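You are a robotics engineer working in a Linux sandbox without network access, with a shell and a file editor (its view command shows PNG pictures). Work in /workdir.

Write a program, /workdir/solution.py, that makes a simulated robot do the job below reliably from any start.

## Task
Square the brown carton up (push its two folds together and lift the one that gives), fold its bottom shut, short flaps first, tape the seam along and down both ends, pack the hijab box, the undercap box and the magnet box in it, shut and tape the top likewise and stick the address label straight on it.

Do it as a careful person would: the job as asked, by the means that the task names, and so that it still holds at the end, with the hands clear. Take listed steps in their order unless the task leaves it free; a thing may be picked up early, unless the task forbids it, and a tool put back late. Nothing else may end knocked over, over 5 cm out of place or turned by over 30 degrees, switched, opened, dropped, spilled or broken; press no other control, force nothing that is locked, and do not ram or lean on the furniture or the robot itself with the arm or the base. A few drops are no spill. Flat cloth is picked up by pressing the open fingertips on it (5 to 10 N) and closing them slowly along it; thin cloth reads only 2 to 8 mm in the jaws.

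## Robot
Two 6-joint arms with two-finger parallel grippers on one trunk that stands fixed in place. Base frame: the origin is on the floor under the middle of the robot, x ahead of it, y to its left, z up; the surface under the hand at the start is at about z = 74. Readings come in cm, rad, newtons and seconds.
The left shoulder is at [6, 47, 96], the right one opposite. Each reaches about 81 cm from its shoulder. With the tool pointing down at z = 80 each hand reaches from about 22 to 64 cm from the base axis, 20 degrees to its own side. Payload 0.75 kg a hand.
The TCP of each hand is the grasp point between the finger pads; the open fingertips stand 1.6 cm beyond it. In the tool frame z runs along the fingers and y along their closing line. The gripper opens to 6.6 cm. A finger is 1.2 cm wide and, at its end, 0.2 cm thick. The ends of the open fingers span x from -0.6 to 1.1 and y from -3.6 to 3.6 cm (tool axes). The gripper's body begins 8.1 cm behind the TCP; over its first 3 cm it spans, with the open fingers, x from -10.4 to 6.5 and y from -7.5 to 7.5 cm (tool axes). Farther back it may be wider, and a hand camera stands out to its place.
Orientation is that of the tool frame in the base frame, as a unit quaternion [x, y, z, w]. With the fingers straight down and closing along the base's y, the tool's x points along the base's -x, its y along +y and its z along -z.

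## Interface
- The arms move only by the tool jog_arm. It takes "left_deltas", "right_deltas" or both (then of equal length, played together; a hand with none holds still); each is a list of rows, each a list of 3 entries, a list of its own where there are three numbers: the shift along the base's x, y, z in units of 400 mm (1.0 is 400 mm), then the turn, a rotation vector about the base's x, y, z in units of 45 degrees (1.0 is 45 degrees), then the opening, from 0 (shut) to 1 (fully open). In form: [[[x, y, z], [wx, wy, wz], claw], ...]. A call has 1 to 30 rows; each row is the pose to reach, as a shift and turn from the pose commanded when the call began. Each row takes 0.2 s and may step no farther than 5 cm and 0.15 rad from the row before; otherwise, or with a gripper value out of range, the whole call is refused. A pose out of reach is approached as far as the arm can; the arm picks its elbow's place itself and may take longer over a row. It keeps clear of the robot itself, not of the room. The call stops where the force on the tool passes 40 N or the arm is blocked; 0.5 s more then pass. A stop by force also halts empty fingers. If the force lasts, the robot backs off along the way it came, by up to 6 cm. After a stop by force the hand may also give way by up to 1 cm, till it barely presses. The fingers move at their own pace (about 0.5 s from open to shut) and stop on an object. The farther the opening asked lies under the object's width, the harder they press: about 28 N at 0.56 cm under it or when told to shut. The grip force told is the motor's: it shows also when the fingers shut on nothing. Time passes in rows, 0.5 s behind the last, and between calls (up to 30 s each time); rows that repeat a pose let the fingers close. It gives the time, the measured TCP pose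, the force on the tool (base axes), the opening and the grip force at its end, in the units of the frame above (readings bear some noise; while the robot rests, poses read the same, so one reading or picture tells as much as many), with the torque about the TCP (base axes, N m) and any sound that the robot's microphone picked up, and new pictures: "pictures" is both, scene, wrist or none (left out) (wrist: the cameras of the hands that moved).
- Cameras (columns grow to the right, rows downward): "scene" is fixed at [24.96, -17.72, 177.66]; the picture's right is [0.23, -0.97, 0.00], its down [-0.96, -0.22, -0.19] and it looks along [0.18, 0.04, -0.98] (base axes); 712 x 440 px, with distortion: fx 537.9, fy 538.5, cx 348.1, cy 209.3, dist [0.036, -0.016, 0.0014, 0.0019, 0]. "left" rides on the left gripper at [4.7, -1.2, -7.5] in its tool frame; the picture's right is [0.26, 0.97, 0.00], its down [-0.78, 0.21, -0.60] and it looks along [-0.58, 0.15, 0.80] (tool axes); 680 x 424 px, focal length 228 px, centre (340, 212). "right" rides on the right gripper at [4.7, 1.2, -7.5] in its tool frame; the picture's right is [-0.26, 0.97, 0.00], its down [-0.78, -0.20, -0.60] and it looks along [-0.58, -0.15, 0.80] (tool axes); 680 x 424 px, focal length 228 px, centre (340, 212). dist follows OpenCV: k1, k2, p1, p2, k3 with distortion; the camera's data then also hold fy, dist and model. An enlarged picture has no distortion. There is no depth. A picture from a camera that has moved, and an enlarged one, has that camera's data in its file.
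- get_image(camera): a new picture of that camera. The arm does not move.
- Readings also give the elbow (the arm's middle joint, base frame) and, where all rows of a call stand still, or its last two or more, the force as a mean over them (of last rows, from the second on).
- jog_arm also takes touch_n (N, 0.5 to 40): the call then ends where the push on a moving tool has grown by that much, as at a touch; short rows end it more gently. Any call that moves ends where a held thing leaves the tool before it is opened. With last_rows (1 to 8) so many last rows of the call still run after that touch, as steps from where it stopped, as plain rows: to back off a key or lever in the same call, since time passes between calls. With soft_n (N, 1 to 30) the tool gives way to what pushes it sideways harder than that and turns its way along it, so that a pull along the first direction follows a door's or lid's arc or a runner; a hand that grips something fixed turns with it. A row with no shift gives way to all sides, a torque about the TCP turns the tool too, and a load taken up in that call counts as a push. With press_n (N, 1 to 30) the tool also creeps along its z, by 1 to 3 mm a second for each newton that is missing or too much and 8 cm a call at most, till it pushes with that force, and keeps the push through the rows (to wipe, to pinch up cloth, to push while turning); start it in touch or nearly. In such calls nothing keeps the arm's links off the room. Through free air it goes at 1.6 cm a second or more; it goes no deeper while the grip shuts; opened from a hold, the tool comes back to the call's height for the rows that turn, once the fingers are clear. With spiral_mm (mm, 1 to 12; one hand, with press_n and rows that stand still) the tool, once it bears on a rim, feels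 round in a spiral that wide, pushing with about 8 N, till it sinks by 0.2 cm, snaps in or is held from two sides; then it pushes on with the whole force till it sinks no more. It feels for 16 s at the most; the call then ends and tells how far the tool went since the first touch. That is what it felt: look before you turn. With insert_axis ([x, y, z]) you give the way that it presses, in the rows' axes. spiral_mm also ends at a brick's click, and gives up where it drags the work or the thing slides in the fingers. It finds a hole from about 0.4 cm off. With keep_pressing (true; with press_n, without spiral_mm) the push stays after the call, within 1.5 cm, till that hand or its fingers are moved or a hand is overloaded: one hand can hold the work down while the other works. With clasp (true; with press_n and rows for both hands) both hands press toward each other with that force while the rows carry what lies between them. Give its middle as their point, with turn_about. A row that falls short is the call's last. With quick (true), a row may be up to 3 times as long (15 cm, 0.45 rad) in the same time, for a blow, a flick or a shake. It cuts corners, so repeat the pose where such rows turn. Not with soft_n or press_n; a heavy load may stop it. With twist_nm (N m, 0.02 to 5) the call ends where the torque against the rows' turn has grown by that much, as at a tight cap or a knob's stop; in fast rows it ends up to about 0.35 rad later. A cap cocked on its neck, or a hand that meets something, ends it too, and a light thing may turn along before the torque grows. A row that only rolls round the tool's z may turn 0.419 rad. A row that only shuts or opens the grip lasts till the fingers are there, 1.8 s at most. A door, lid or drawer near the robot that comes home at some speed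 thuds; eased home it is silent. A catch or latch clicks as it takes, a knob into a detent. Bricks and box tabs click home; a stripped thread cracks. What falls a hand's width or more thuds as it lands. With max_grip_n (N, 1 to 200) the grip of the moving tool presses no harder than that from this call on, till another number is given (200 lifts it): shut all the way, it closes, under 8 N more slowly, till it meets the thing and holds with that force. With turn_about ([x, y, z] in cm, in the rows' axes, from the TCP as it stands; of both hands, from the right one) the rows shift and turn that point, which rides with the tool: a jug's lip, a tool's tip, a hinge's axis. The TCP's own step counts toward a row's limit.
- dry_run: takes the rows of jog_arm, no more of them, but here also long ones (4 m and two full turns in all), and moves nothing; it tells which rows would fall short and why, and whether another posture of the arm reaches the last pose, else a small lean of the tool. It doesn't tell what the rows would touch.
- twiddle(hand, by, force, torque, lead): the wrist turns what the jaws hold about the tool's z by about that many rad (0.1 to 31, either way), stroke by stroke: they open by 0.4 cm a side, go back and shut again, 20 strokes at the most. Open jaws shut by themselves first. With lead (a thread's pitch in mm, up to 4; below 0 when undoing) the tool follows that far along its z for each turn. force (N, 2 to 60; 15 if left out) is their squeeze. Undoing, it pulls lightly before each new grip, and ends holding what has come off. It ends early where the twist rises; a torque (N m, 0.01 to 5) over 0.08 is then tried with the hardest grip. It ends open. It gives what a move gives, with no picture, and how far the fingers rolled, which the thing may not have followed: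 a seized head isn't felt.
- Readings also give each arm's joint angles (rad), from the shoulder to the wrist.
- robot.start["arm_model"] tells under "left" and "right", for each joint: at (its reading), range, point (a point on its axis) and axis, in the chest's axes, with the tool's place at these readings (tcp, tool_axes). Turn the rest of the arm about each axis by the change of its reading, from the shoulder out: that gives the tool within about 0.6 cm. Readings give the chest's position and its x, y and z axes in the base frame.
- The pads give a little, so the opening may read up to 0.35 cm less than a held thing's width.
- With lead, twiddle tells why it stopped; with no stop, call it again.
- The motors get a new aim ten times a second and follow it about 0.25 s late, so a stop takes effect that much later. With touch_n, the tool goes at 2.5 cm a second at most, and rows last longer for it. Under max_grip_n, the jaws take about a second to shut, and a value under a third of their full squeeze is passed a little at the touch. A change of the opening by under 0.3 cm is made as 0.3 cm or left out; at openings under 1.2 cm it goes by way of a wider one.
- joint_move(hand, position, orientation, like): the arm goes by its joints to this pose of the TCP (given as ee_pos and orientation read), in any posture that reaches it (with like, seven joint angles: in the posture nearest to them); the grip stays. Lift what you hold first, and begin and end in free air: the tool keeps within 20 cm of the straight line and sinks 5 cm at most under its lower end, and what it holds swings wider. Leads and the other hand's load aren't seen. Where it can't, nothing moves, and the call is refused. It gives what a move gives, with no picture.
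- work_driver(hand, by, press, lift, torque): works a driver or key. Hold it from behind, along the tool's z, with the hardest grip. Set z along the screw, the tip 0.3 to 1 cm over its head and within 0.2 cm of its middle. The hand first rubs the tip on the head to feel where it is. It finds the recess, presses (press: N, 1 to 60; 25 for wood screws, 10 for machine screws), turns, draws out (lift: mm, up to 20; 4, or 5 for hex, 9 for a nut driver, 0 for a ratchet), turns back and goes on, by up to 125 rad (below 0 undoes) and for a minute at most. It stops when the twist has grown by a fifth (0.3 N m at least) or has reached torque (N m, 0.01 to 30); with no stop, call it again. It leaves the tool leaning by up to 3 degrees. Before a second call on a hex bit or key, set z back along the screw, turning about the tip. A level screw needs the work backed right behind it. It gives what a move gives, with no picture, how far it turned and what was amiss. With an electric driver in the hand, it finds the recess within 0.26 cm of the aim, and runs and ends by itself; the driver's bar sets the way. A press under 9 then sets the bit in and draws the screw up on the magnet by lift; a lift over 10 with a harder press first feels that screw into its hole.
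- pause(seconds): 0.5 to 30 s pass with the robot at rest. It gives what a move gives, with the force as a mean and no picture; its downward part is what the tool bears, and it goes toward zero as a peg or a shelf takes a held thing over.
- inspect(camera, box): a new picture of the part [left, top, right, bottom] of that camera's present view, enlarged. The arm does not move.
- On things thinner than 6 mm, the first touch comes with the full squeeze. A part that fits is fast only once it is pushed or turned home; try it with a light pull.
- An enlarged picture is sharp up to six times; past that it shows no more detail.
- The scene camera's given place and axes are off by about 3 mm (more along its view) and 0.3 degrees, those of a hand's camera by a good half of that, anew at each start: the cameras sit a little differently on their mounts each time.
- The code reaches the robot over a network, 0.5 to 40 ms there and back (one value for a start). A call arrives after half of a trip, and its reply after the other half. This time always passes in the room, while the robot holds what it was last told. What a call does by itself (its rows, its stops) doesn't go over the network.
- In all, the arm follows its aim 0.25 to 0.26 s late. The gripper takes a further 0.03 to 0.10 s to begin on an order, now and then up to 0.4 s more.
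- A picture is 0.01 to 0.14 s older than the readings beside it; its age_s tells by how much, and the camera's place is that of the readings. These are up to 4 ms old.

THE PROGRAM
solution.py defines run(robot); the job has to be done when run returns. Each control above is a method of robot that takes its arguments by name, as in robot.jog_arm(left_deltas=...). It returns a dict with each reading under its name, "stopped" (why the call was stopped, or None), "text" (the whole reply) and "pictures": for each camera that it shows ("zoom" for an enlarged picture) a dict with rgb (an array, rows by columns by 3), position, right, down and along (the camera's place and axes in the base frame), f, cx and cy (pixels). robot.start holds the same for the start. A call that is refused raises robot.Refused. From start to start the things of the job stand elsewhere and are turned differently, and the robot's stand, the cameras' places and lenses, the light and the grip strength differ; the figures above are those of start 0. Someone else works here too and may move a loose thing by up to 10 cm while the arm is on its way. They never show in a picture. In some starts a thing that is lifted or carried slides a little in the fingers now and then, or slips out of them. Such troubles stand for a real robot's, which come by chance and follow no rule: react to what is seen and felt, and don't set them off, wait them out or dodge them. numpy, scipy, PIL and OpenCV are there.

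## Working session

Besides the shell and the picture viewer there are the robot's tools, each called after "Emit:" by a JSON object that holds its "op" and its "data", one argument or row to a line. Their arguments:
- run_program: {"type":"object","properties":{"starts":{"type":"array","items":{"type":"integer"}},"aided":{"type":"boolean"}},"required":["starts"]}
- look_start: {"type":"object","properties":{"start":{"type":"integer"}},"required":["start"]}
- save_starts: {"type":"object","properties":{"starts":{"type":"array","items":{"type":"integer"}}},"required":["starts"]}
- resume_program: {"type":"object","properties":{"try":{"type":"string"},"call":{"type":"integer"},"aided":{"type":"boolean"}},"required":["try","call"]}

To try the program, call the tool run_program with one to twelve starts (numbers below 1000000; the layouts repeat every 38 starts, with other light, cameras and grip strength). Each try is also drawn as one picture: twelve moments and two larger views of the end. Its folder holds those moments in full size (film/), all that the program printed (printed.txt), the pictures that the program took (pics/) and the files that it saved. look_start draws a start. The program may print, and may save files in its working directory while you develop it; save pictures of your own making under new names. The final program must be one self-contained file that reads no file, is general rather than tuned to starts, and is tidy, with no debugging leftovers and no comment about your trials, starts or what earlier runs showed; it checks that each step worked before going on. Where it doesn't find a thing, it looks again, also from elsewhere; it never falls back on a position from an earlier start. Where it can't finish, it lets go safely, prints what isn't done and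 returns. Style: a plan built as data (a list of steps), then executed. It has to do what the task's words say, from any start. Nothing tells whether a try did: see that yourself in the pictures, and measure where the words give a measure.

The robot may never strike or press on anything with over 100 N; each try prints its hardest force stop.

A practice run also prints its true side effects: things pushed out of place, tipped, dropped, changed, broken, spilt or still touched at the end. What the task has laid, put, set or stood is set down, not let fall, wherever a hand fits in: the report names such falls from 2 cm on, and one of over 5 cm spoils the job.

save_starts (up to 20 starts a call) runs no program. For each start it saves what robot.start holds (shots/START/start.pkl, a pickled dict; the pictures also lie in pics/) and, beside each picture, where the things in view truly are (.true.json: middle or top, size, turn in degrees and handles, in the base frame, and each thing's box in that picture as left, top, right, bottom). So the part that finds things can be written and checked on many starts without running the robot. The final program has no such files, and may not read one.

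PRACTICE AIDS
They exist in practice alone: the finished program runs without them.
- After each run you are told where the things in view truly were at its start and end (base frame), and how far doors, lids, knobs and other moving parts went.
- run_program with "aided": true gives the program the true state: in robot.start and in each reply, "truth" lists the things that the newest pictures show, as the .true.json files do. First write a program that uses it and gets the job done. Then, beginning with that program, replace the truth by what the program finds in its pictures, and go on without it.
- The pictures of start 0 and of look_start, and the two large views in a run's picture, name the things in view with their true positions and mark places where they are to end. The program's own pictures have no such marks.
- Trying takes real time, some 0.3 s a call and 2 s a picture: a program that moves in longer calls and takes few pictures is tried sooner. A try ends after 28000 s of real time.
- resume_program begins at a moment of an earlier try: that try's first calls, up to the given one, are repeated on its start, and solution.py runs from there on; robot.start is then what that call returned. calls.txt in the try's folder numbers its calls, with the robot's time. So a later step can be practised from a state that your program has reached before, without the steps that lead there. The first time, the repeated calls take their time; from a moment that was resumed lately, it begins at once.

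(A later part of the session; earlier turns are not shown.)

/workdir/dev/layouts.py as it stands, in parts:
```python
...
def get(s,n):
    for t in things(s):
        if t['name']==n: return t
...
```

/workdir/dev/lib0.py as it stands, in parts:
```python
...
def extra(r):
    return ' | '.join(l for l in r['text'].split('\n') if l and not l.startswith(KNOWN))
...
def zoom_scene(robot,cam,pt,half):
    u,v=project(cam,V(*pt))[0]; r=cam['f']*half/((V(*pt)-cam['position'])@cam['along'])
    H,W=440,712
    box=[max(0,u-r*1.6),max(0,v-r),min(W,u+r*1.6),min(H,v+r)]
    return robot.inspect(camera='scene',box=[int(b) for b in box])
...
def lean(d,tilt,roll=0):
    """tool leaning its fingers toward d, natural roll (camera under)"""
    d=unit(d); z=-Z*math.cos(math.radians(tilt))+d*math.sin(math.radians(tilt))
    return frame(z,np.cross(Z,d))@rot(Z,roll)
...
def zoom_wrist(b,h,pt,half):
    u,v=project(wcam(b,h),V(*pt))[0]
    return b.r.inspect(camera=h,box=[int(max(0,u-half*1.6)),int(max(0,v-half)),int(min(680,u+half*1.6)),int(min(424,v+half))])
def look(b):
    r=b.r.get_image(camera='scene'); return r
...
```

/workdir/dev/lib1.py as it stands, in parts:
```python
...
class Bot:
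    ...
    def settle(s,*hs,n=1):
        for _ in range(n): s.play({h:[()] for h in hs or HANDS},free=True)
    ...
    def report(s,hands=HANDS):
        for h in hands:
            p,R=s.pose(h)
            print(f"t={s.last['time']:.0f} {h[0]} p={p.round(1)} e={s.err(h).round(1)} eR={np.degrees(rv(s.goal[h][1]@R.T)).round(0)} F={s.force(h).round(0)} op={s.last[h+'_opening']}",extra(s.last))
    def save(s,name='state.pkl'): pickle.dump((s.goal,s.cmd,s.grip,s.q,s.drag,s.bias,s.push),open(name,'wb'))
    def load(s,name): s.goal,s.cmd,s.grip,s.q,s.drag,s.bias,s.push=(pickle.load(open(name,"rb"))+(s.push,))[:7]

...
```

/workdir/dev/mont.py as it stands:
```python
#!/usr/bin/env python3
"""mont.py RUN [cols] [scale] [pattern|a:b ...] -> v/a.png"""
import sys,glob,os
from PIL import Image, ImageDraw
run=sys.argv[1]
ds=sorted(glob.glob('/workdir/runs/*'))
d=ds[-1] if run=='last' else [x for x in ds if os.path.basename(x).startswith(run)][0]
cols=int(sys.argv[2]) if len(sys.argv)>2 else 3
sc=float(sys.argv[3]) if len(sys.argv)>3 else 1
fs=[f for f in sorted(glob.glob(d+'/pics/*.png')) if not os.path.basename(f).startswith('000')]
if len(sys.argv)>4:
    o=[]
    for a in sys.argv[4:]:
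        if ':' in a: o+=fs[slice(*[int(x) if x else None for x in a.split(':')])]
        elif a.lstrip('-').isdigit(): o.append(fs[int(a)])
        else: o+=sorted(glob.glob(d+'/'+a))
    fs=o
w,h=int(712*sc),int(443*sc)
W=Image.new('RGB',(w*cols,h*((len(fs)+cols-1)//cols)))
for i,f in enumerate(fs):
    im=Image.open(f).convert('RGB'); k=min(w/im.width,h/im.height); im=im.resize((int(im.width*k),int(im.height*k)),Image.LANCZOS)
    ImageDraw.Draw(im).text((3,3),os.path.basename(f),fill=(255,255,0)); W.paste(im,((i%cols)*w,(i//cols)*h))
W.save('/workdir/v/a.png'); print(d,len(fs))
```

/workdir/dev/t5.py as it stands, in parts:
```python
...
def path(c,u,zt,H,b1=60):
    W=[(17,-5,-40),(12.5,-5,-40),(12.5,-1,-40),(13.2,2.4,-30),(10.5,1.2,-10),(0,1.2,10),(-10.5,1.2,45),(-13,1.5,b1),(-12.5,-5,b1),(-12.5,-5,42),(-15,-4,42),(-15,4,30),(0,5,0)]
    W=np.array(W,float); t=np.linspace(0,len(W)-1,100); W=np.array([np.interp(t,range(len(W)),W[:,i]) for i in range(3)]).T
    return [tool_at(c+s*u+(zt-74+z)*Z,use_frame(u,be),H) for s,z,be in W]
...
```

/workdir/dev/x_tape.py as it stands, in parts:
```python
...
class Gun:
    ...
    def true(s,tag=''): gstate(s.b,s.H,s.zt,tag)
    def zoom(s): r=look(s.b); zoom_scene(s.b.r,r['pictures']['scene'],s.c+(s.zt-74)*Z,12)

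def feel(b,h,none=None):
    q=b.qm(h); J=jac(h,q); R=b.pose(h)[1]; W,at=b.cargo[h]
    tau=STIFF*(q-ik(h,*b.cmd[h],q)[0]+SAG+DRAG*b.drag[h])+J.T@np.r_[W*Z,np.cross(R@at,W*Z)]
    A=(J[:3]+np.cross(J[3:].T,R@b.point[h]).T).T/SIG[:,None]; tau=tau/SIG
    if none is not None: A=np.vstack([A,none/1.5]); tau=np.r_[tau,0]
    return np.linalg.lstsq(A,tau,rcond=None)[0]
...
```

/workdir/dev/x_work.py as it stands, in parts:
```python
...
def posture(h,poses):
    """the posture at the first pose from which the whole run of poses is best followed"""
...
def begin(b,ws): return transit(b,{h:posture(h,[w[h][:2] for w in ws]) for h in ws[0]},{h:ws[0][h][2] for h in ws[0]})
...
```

```bash
cd /workdir; cat dev/layouts.py; python3 dev/layouts.py; python3 - <<'E'
import sys; sys.path.insert(0,'/workdir/dev')
from layouts import *
for s in range(38):
    o=[]
    for nm in('brown carton','hijab box','undercap box','magnet box','label feeder','address label','red tape gun','leaflet'):
        t=get(s,nm); o.append('%3.0f,%3.0f,%4.0f'%(t['centre'][0],t['centre'][1],t['yaw']) if t else '      -     ')
    print('%2d'%s,' | '.join(o))
E
```

```text
import json,glob,pickle,numpy as np,cv2,math
def things(s):
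    o={}
    for f in sorted(glob.glob(f'/workdir/shots/{s}/pics/*.true.json')):
        for t in json.load(open(f))['things']:
            o[(t['name'],tuple(t.get('centre',t.get('top'))))]=t
    return list(o.values())
def get(s,n):
    for t in things(s):
        if t['name']==n: return t
if __name__=='__main__':
    k=2.1; W,H=int(125*k),int(75*k)
    im=np.full((H*7,W*6,3),255,np.uint8)
    names=set()
    for s in range(38):
        ox,oy=(s%6)*W,(s//6)*H
        P=lambda x,y:(int(ox+(55-y)*k),int(oy+(88-x)*k))
        cv2.rectangle(im,(ox,oy),(ox+W,oy+H),(0,0,0),1); cv2.putText(im,str(s),(ox+3,oy+12),0,.45,(0,0,0))
        cv2.line(im,P(26,55),P(26,-70),(200,200,200)); cv2.line(im,P(20,0),P(80,0),(220,220,220))
        for t in things(s):
            names.add(t['name'])
            if 'size' not in t or 'centre' not in t: continue
            c=np.array(t['centre'][:2]); a=math.radians(t.get('yaw',0)); u=np.array([math.cos(a),math.sin(a)]); n=np.array([-u[1],u[0]]); sx,sy=t['size'][:2]
            col={'hijab box':(180,120,255),'undercap box':(0,160,0),'magnet box':(255,0,0),'address label':(0,0,0),'tape gun':(0,0,255)}.get(t['name'],(150,150,150))
            if t['name']=='brown carton': c=c+7.5*u; sx,sy=37,25.3; col=(0,110,180)
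            cv2.polylines(im,[np.array([P(*(c+u*sx/2*i+n*sy/2*j)) for i,j in((1,1),(1,-1),(-1,-1),(-1,1))])],True,col,1,cv2.LINE_AA)
    cv2.imwrite('/workdir/v/a.png',im); print(names)
{'brown carton', 'brown carton back bottom flap', 'brown carton back wall', 'label feeder', 'rung bracket', 'brown carton left wall', 'brown carton left top flap', 'brown carton right top flap', 'brown carton front top flap', 'undercap box', 'rung', 'brown carton right bottom flap', 'hijab box', 'magnet box', 'brown carton back top flap', 'brown carton front bottom flap', 'brown carton inside', 'brown carton right wall', 'address label', 'red tape gun', 'brown carton left bottom flap'}
 0  46,-25, -86 |  48, -4,   1 |  34,  6, -29 |  34, 19,  44 |       -      |  56, 13,-126 |       -      |       -     
 1  48, -6, -75 |  52, 13,-165 |  57, 26,-105 |  38, 27, -15 |       -      |  69, 20, -93 |       -      |       -     
 2  37,-14, -84 |  52,  6,   5 |  35, 27,  76 |  38, 14, 115 |  55, 19,-111 |  53, 20,-111 |       -      |       -     
 3  44,-16, -90 |  33,  5,  -3 |  52,  2, -29 |  30, 23, 153 |  59, 14, -90 |  56, 14, -90 |       -      |       -     
 4  46, -7, -78 |  39, 20, -77 |  56, 15,-165 |  44, 34,  28 |       -      |  55, 31, -94 |       -      |       -     
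 5       -      |  34, 12, -94 |  34, 26, -97 |  55, 19, 121 |       -      |  66, 15, -83 |       -      |       -     
 6  44,-18, -94 |  42,  1,   2 |  35,  8,   3 |  36, 24,-159 |       -      |  52, 20, -80 |       -      |       -     
 7  36,-13, -75 |  47,  6,   2 |  31, 15,-136 |  43, 21, -15 |       -      |  59, 21, -55 |       -      |       -     
 8  46,-12,-109 |  36,  6,   5 |  42, 20, 155 |  31, 25, -58 |       -      |  58, 21, -95 |       -      |       -     
 9  44,-10, -90 |  40, 25,  -7 |  36, 17,  -3 |  49,  5,-105 |       -      |  56, 19, -90 |       -      |       -     
10  39,-12, -86 |  44, 14,-120 |  31, 14,  18 |  39, 28, 109 |       -      |  57, 13, -98 |       -      |       -     
11  42, -7, -58 |  44, 22, -99 |  33, 17,  25 |  39, 38, -69 |       -      |  64, 26,-115 |       -      |       -     
12  43,-14,-113 |  36, 10,  24 |  37, 24, -94 |  55,  6, -96 |  53, 21, -63 |  51, 20, -63 |       -      |       -     
13  39,-13, -82 |  45,  9, 178 |  38, 19,  -1 |  33,  6,  95 |  55, 24, -79 |  53, 24, -79 |       -      |       -     
14  50,-20, -71 |  42,  0, 173 |  30, 17, 100 |  41, 16,  84 |       -      |  60,  1, -82 |       -      |       -     
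15       -      |  44,  5,   1 |  63,  6, 146 |  48, 26, -59 |  64, 19, -90 |  61, 19, -90 |       -      |       -     
16  44,-25, -90 |  42, -8,   8 |  36,  7,  -3 |  43, 17, 164 |       -      |  56,  9, -90 |       -      |       -     
17  38, -8, -91 |  35,  8, 177 |  33, 17,   1 |  56, 26,  68 |       -      |  54, 12, -80 |       -      |       -     
18  45,-11,-105 |  42,  6,  -5 |  40, 18,-147 |  40, 30, -60 |  63, 12, -65 |  61, 11, -65 |       -      |       -     
19  37,-12, -87 |  38,  8,  11 |  34, 21,-162 |  46, 20, -59 |       -      |  56, 15, -87 |       -      |       -     
20  48,-13, -94 |  38,  8,   2 |  50,  5, -98 |  37, 28, 108 |  59, 19, -90 |  56, 19, -90 |       -      |       -     
21  48,-11, -87 |  49,  6,  -7 |  31, 24, -89 |  44, 26,-117 |       -      |  58, 22, -73 |       -      |       -     
22  39, -7, -85 |  49, 30, -92 |  48, 12,  17 |  34, 23,-104 |       -      |  60, 24, -60 |       -      |       -     
23  45,-19, -74 |  36,  5,   0 |  31, 21, -99 |  41, 15,-166 |       -      |  64, 10, -90 |       -      |       -     
24  51,-21, -86 |  47, -2, -10 |  33, -1,   8 |  34,  8,-114 |       -      |  54, 11, -67 |       -      |       -     
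25  34,-24, -82 |  49,  2, -79 |  36,  3,   0 |  34, -6,   8 |       -      |  58, 12, -89 |       -      |       -     
26  49, -8, -80 |  61, 11,-174 |  44, 12, -58 |  48, 27,  30 |       -      |  63, 30,-126 |  55,-40,  15 |       -     
27       -      |  40,  8,-157 |  45, 19,-177 |  34, 27, 177 |       -      |  64, 13,-100 |       -      |       -     
28  42,-12, -60 |  40,  7, -11 |  36, 16,  -8 |  32, 28, 133 |       -      |  54, 22, -58 |       -      |       -     
29       -      |  47, 16,-173 |  60, 32, 159 |  43, 29, 136 |       -      |  65, 17, -92 |       -      |       -     
30  40,-10, -80 |  43, 11,-144 |  31, 24, -91 |  47, 27,   4 |       -      |  63, 16,-124 |       -      |       -     
31       -      |  54,  0,-172 |  38, 15,   5 |  42,  3, 175 |  60, 15,-119 |  57, 16,-119 |       -      |       -     
32  33,-23, -85 |  43,  3, 176 |  36, 14,  10 |  46, 15, -86 |  60, 13, -64 |  58, 12, -64 |       -      |       -     
33  44,-10, -90 |  36,  6, 179 |  36, 17,  -3 |  48,  5,  88 |  59, 19, -90 |  56, 19, -90 |       -      |       -     
34  47,-12,-128 |  43, 10, -21 |  34, 22,-133 |  45, 25,  35 |  61, 19,-124 |  59, 21,-124 |       -      |       -     
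35  39,-21, -79 |  40,  1, -87 |  46, 15,-104 |  33, 14, 136 |  59,  1, -97 |  56,  1, -97 |       -      |       -     
36       -      |  33, -2,-128 |  50,  9, -29 |  42, 20,  91 |       -      |  63,  7, -80 |  49,-53,   2 |       -     
37  44,-30,-102 |  40, -1,  91 |  33, 12, -27 |  52, 20,  -4 |  57,  3, -71 |  54,  2, -71 |       -      |       -     
```

View /workdir/v/a.png

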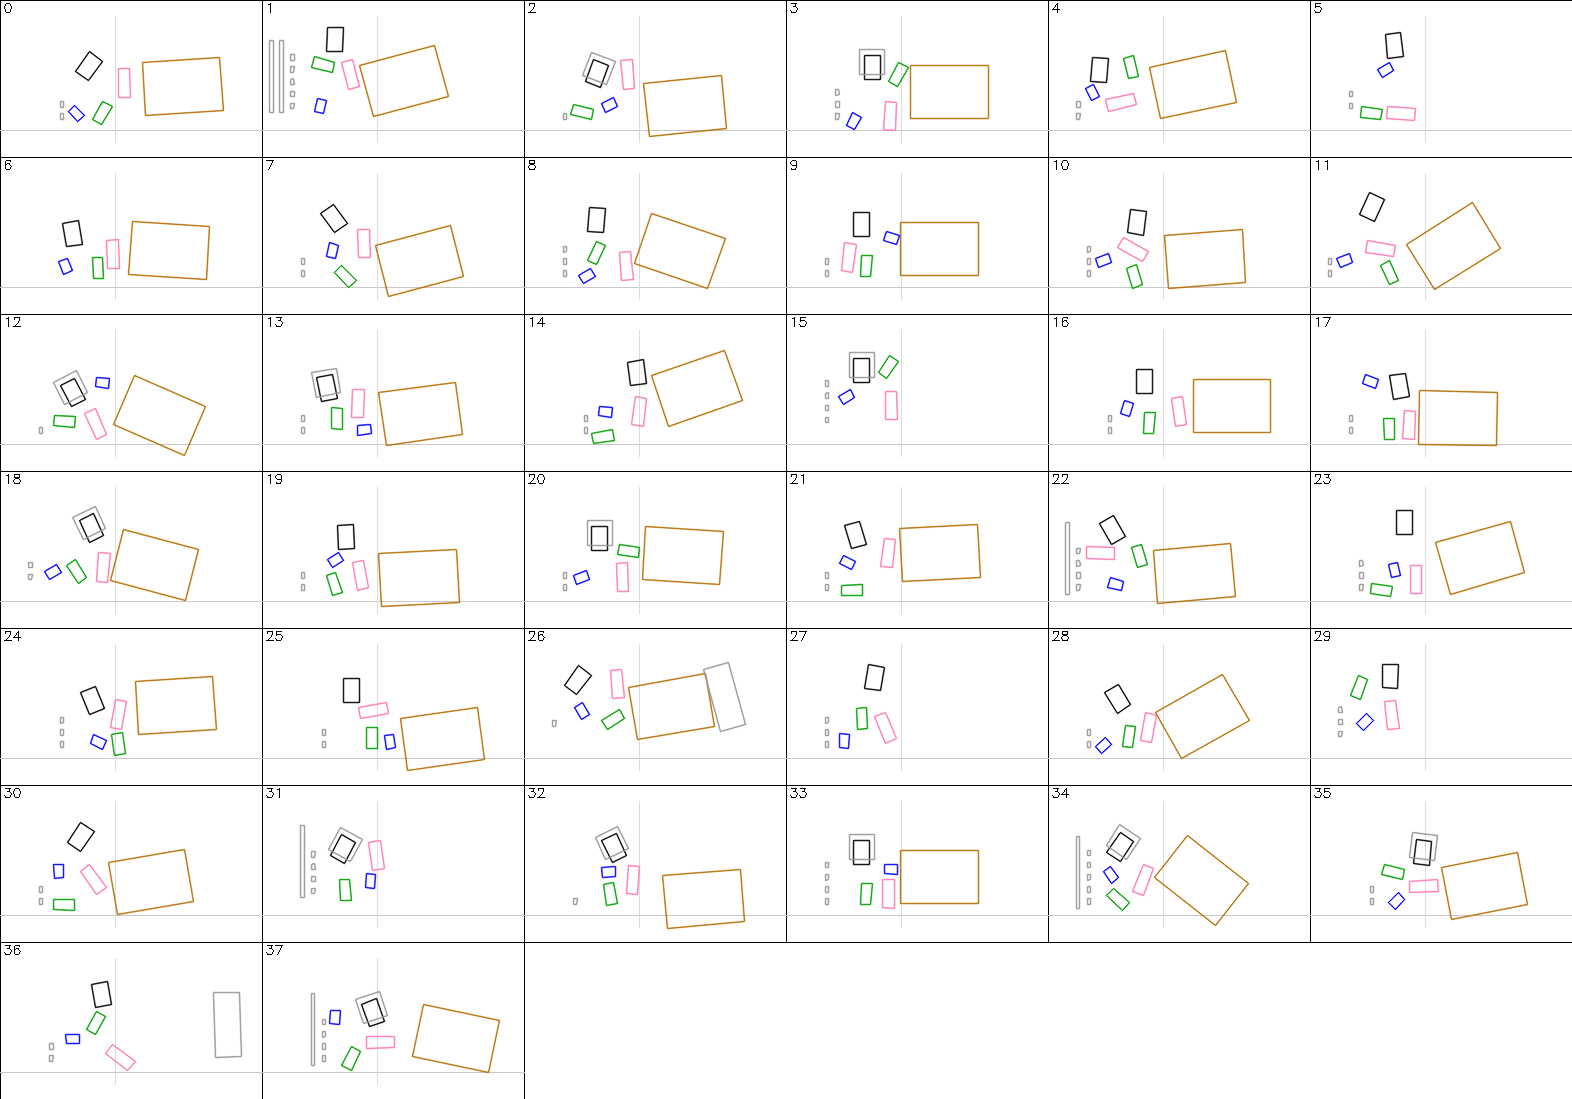

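```bash
cd /workdir; python3 - <<'E'
import json,glob
d=json.load(open(sorted(glob.glob('shots/2/pics/*scene*.true.json'))[0])); print([k for k in d]); 
for t in d['things']:
    if 'label' in t['name'] or 'inside' in t['name'] or 'hijab' in t['name']: print(t)
print({k:v for k,v in d.items() if k!='things'})
E
cat > solution.py <<'E'
import sys; sys.path.insert(0,'/workdir/dev')
from x_pack import *
def run(robot):
    robot.start.update(robot.pause(seconds=.5))
    b=Bot(robot); b.load('/workdir/runs/061_start22/state.pkl')
    robot.inspect(camera='scene',box=[235,0,450,135])
    r=look(b); t=T(r,'address label'); print(t); L=V(*t['centre']); d=hd(t['yaw']+90)
    zoom_scene(robot,r['pictures']['scene'],L,9)
    tau=22; R=lean(d,90-tau,90); e=L-5.7*d
    P=lambda a,z=0,g=.5:(e+a*d+z*Z-1.6*R[:,2],R,g)
    for roll in(90,-90):
        R=lean(d,90-tau,roll); posture('left',[P(-6,12)[:2],P(1.5)[:2],(V(36,-3,96),lean(hd(-53),55,roll))])
    R=lean(d,90-tau,-90)
    begin(b,[{'left':P(-6,12)},{'left':P(1.5)}]); b.go('left',*P(-4),free=True); b.settle('left'); robot.get_image(camera='left')
    b.go('left',*P(1.6),speed=1); b.settle('left'); zoom_wrist(b,'left',e,80)
    b.go('left',g=0,hold=3); b.report(['left']); zoom_wrist(b,'left',e,80)
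    b.go('left',*P(1.6,1.5,0),speed=.5); print(T(look(b),'address label'),feel(b,'left'))
    b.go('left',*P(-1,5,0),speed=.7); print(T(look(b),'address label'),feel(b,'left'),extra(b.last))
    b.go('left',*P(-8,12,0),speed=1.5); r=look(b); print(T(r,'address label'),extra(b.last)); robot.get_image(camera='left'); zoom_scene(robot,r['pictures']['scene'],L-8*d+12*Z,12)
    b.save()
E
```

```text
['time_s', 'things']
{'name': 'hijab box', 'centre': [52.5, 5.6, 75.9], 'size': [13.5, 5.5, 3.8], 'yaw': 5.0, 'tilt': 0, 'foot_top_z': [74.0, 77.8], 'box': [230, 204, 293, 250]}
{'name': 'brown carton inside', 'top': [32.1, -14.9, 81.8], 'size': [20.8, 13.8], 'yaw': -84.0}
{'name': 'address label', 'centre': [53.0, 20.3, 81.5], 'size': [7.6, 11.4, 0.0], 'yaw': -111.0, 'tilt': 0, 'foot_top_z': [81.4, 81.6], 'box': [189, 248, 246, 309]}
{'name': 'label feeder', 'centre': [55.4, 19.3, 77.7], 'size': [12.0, 11.8, 7.5], 'yaw': -111.0, 'tilt': 0, 'foot_top_z': [74.0, 81.5], 'box': [176, 233, 243, 304]}
{'time_s': 0.0}
```

Emit:
{"op": "resume_program", "data": {
  "try": "061_start22",
  "call": 198,
  "aided": true
}}

```text
start 22: the program ran to its end; ended at 358 s after 24 calls; force stops 0; side effects: swap label is still touched; picture: runs/065_start22/film.png
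truly, at the start (base frame, cm): brown carton middle [38.6, -7.2, 74.2], turned -85.0 degrees; hijab box middle [48.9, 30.0, 75.9], turned -92.0 degrees; brown carton inside top [34.2, -7.5, 81.8], turned -85.0 degrees; undercap box middle [47.6, 11.6, 75.7], turned 17.0 degrees; magnet box middle [34.1, 22.8, 75.3], turned -104.0 degrees; address label middle [60.0, 24.3, 81.5], turned -60.0 degrees; rung bracket middle [38.3, 40.5, 76.1], turned -90.0 degrees; brown carton left bottom flap middle [29.9, -4.4, 74.8], turned to 0.0 degrees (shut 90.0, open 0.0); brown carton front bottom flap middle [29.8, -7.9, 74.2], turned to 0.0 degrees (shut 90.0, open 0.0); rung bracket middle [44.1, 40.5, 76.1], turned -86.0 degrees; brown carton left wall middle [38.4, -3.7, 74.8], turned to 2.0 degrees (shut 90.0, open 0.0); rung bracket middle [32.5, 40.5, 76.1], turned -94.0 degrees; rung bracket middle [49.9, 40.5, 76.1], turned -94.0 degrees; brown carton back bottom flap middle [31.0, -22.8, 75.1], turned to 0.0 degrees (shut 90.0, open 0.0); brown carton back wall middle [39.9, -22.1, 75.1], turned to 178.0 degrees (shut 90.0, open 0.0); rung middle [46.5, 45.7, 75.9], turned 0.0 degrees
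truly, at the end (base frame, cm): brown carton middle [33.9, -14.2, 86.6], turned -53.0 degrees; hijab box middle [48.9, 30.0, 75.9], turned -92.0 degrees; brown carton inside top [40.1, -9.6, 91.1], turned -53.0 degrees; undercap box middle [47.6, 11.6, 75.7], turned 17.0 degrees; magnet box middle [34.1, 22.8, 75.3], turned -104.0 degrees; address label middle [51.0, 18.8, 89.8], turned -57.0 degrees; label feeder middle [62.2, 25.6, 77.7], turned -60.0 degrees; brown carton back wall middle [45.9, -4.5, 86.6], turned to 87.9 degrees (shut 90.0, open 0.0); brown carton left wall middle [33.2, -0.4, 86.6], turned to 92.1 degrees (shut 90.0, open 0.0); brown carton left bottom flap middle [35.6, -3.3, 90.9], turned to 96.1 degrees (shut 90.0, open 0.0); brown carton back bottom flap middle [42.8, -6.8, 91.7], turned to 90.4 degrees (shut 90.0, open 0.0); brown carton left top flap middle [33.3, -0.4, 78.2], turned to 1.2 degrees (shut 90.0, open 0.0); rung bracket middle [44.1, 40.5, 76.1], turned -86.0 degrees; rung bracket middle [49.9, 40.5, 76.1], turned -94.0 degrees; rung bracket middle [38.3, 40.5, 76.1], turned -90.0 degrees; rung bracket middle [55.7, 40.5, 76.1], turned -90.0 degrees
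truly, parts that move: brown carton left bottom flap turns from 90 (shut) to 0 (open) degrees: 0 at the start, 0 to 96.1 on the way, 96.1 at the end; brown carton front bottom flap turns from 90 (shut) to 0 (open) degrees: 0 at the start, 0 to 90.4 on the way, 90.4 at the end; brown carton left wall turns from 90 (shut) to 0 (open) degrees: 2 at the start, 2 to 92.1 on the way, 92.1 at the end; brown carton back bottom flap turns from 90 (shut) to 0 (open) degrees: 0 at the start, 0 to 90.4 on the way, 90.4 at the end; brown carton back wall turns from 90 (shut) to 0 (open) degrees: 178 at the start, 87.9 to 178 on the way, 87.9 at the end; brown carton right bottom flap turns from 90 (shut) to 0 (open) degrees: 95.1 at the start, 95.1 to 95.1 on the way, 95.1 at the end; brown carton right wall turns from 90 (shut) to 0 (open) degrees: 92.1 at the start, 92.1 to 92.1 on the way, 92.1 at the end; brown carton left top flap turns from 90 (shut) to 0 (open) degrees: 1.2 at the start, 1.2 to 1.2 on the way, 1.2 at the end
{'name': 'address label', 'centre': [60.0, 24.3, 81.5], 'size': [7.6, 11.4, 0.0], 'yaw': -60.0, 'tilt': 0, 'foot_top_z': [81.4, 81.6]}
   posture left [ 1.   0.6  1.6 -1.3  1.3  0.5] m0.35 w0.16 s12
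   posture left [ 1.   0.6  1.6  1.9 -1.3  0.5] m0.35 w0.16 s12
   posture left [ 1.   0.6  1.6  1.9 -1.3  0.5] m0.35 w1.14 s12
t=352 l p=[55.4 21.6 82.7] e=[-0.3 -0.1 -0.6] eR=[-1.  1.  0.] F=[-10.   3.  11.] op=0.48 
{'name': 'address label', 'centre': [60.0, 24.5, 82.4], 'size': [7.6, 11.4, 0.0], 'yaw': -58.0, 'tilt': 2, 'foot_top_z': [81.5, 83.3]} [ 1.7  -0.39 -1.32]
{'name': 'address label', 'centre': [57.3, 23.1, 83.9], 'size': [7.6, 11.4, 0.0], 'yaw': -57.0, 'tilt': 25, 'foot_top_z': [81.5, 86.4]} [ 0.34  0.07 -0.76] 
{'name': 'address label', 'centre': [51.0, 18.8, 89.7], 'size': [7.6, 11.4, 0.0], 'yaw': -57.0, 'tilt': 39, 'foot_top_z': [86.3, 93.2]}
```

```bash
cd /workdir; d=$(ls -d runs/* | tail -1); ls $d/pics | grep png | tail -12; python3 dev/mont.py last 3 .75 -11 -9 -8 -7 -6 -2 -1;  tail -1 $d/calls.txt
```

```text
231_scene.png
233_zoom.png
234_scene.png
235_zoom.png
242_left.png
245_zoom.png
247_zoom.png
250_scene.png
252_scene.png
254_scene.png
255_left.png
256_zoom.png
/workdir/runs/065_start22 7
222 357.6 s inspect
```

View /workdir/v/a.png

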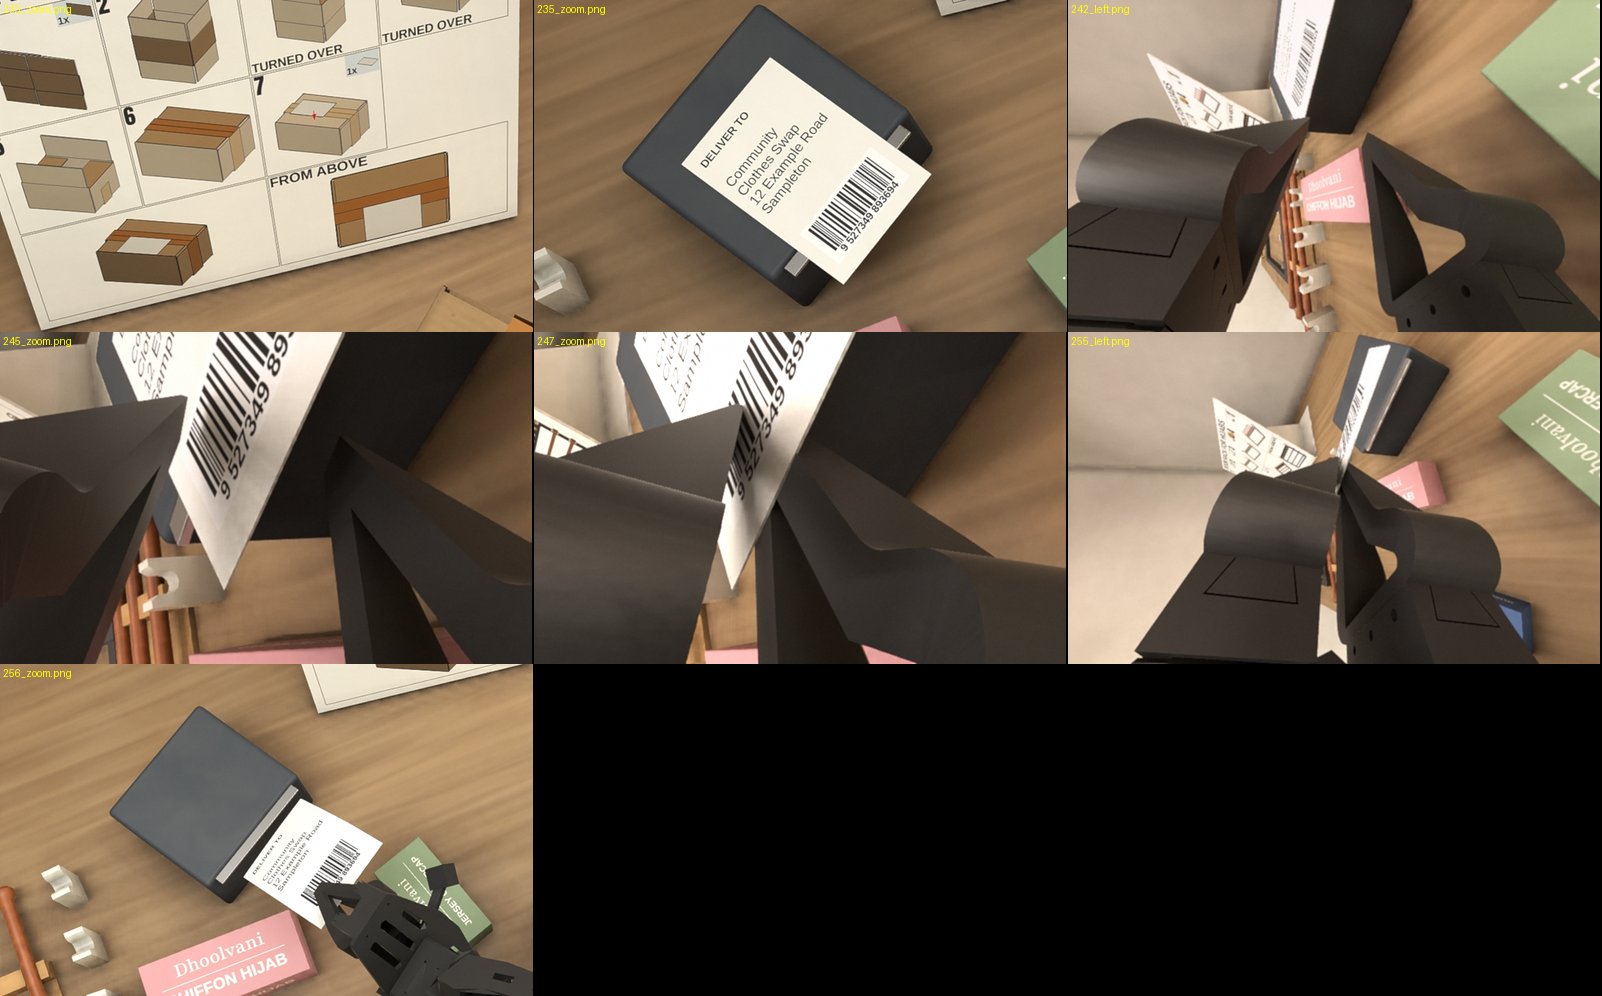

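```bash
cd /workdir; ls; wc -l dev/*.py; cat solution.py
```

```text
dev
pics
runs
shots
solution.py
start0
v
   15 dev/crop.py
   16 dev/fr.py
   18 dev/fr2.py
   40 dev/kin.py
   27 dev/layouts.py
  126 dev/lib0.py
  108 dev/lib1.py
   23 dev/mont.py
   13 dev/st.py
   10 dev/t1.py
   18 dev/t2.py
   13 dev/t3.py
   17 dev/t4.py
   17 dev/t5.py
    7 dev/t6.py
    8 dev/t7.py
   22 dev/t8.py
   16 dev/vis0.py
   48 dev/x_flap.py
   43 dev/x_gun.py
   56 dev/x_open.py
   63 dev/x_pack.py
   73 dev/x_tape.py
  202 dev/x_work.py
  999 total
import sys; sys.path.insert(0,'/workdir/dev')
from x_pack import *
def run(robot):
    robot.start.update(robot.pause(seconds=.5))
    b=Bot(robot); b.load('/workdir/runs/061_start22/state.pkl')
    robot.inspect(camera='scene',box=[235,0,450,135])
    r=look(b); t=T(r,'address label'); print(t); L=V(*t['centre']); d=hd(t['yaw']+90)
    zoom_scene(robot,r['pictures']['scene'],L,9)
    tau=22; R=lean(d,90-tau,90); e=L-5.7*d
    P=lambda a,z=0,g=.5:(e+a*d+z*Z-1.6*R[:,2],R,g)
    for roll in(90,-90):
        R=lean(d,90-tau,roll); posture('left',[P(-6,12)[:2],P(1.5)[:2],(V(36,-3,96),lean(hd(-53),55,roll))])
    R=lean(d,90-tau,-90)
    begin(b,[{'left':P(-6,12)},{'left':P(1.5)}]); b.go('left',*P(-4),free=True); b.settle('left'); robot.get_image(camera='left')
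    b.go('left',*P(1.6),speed=1); b.settle('left'); zoom_wrist(b,'left',e,80)
    b.go('left',g=0,hold=3); b.report(['left']); zoom_wrist(b,'left',e,80)
    b.go('left',*P(1.6,1.5,0),speed=.5); print(T(look(b),'address label'),feel(b,'left'))
    b.go('left',*P(-1,5,0),speed=.7); print(T(look(b),'address label'),feel(b,'left'),extra(b.last))
    b.go('left',*P(-8,12,0),speed=1.5); r=look(b); print(T(r,'address label'),extra(b.last)); robot.get_image(camera='left'); zoom_scene(robot,r['pictures']['scene'],L-8*d+12*Z,12)
    b.save()
```

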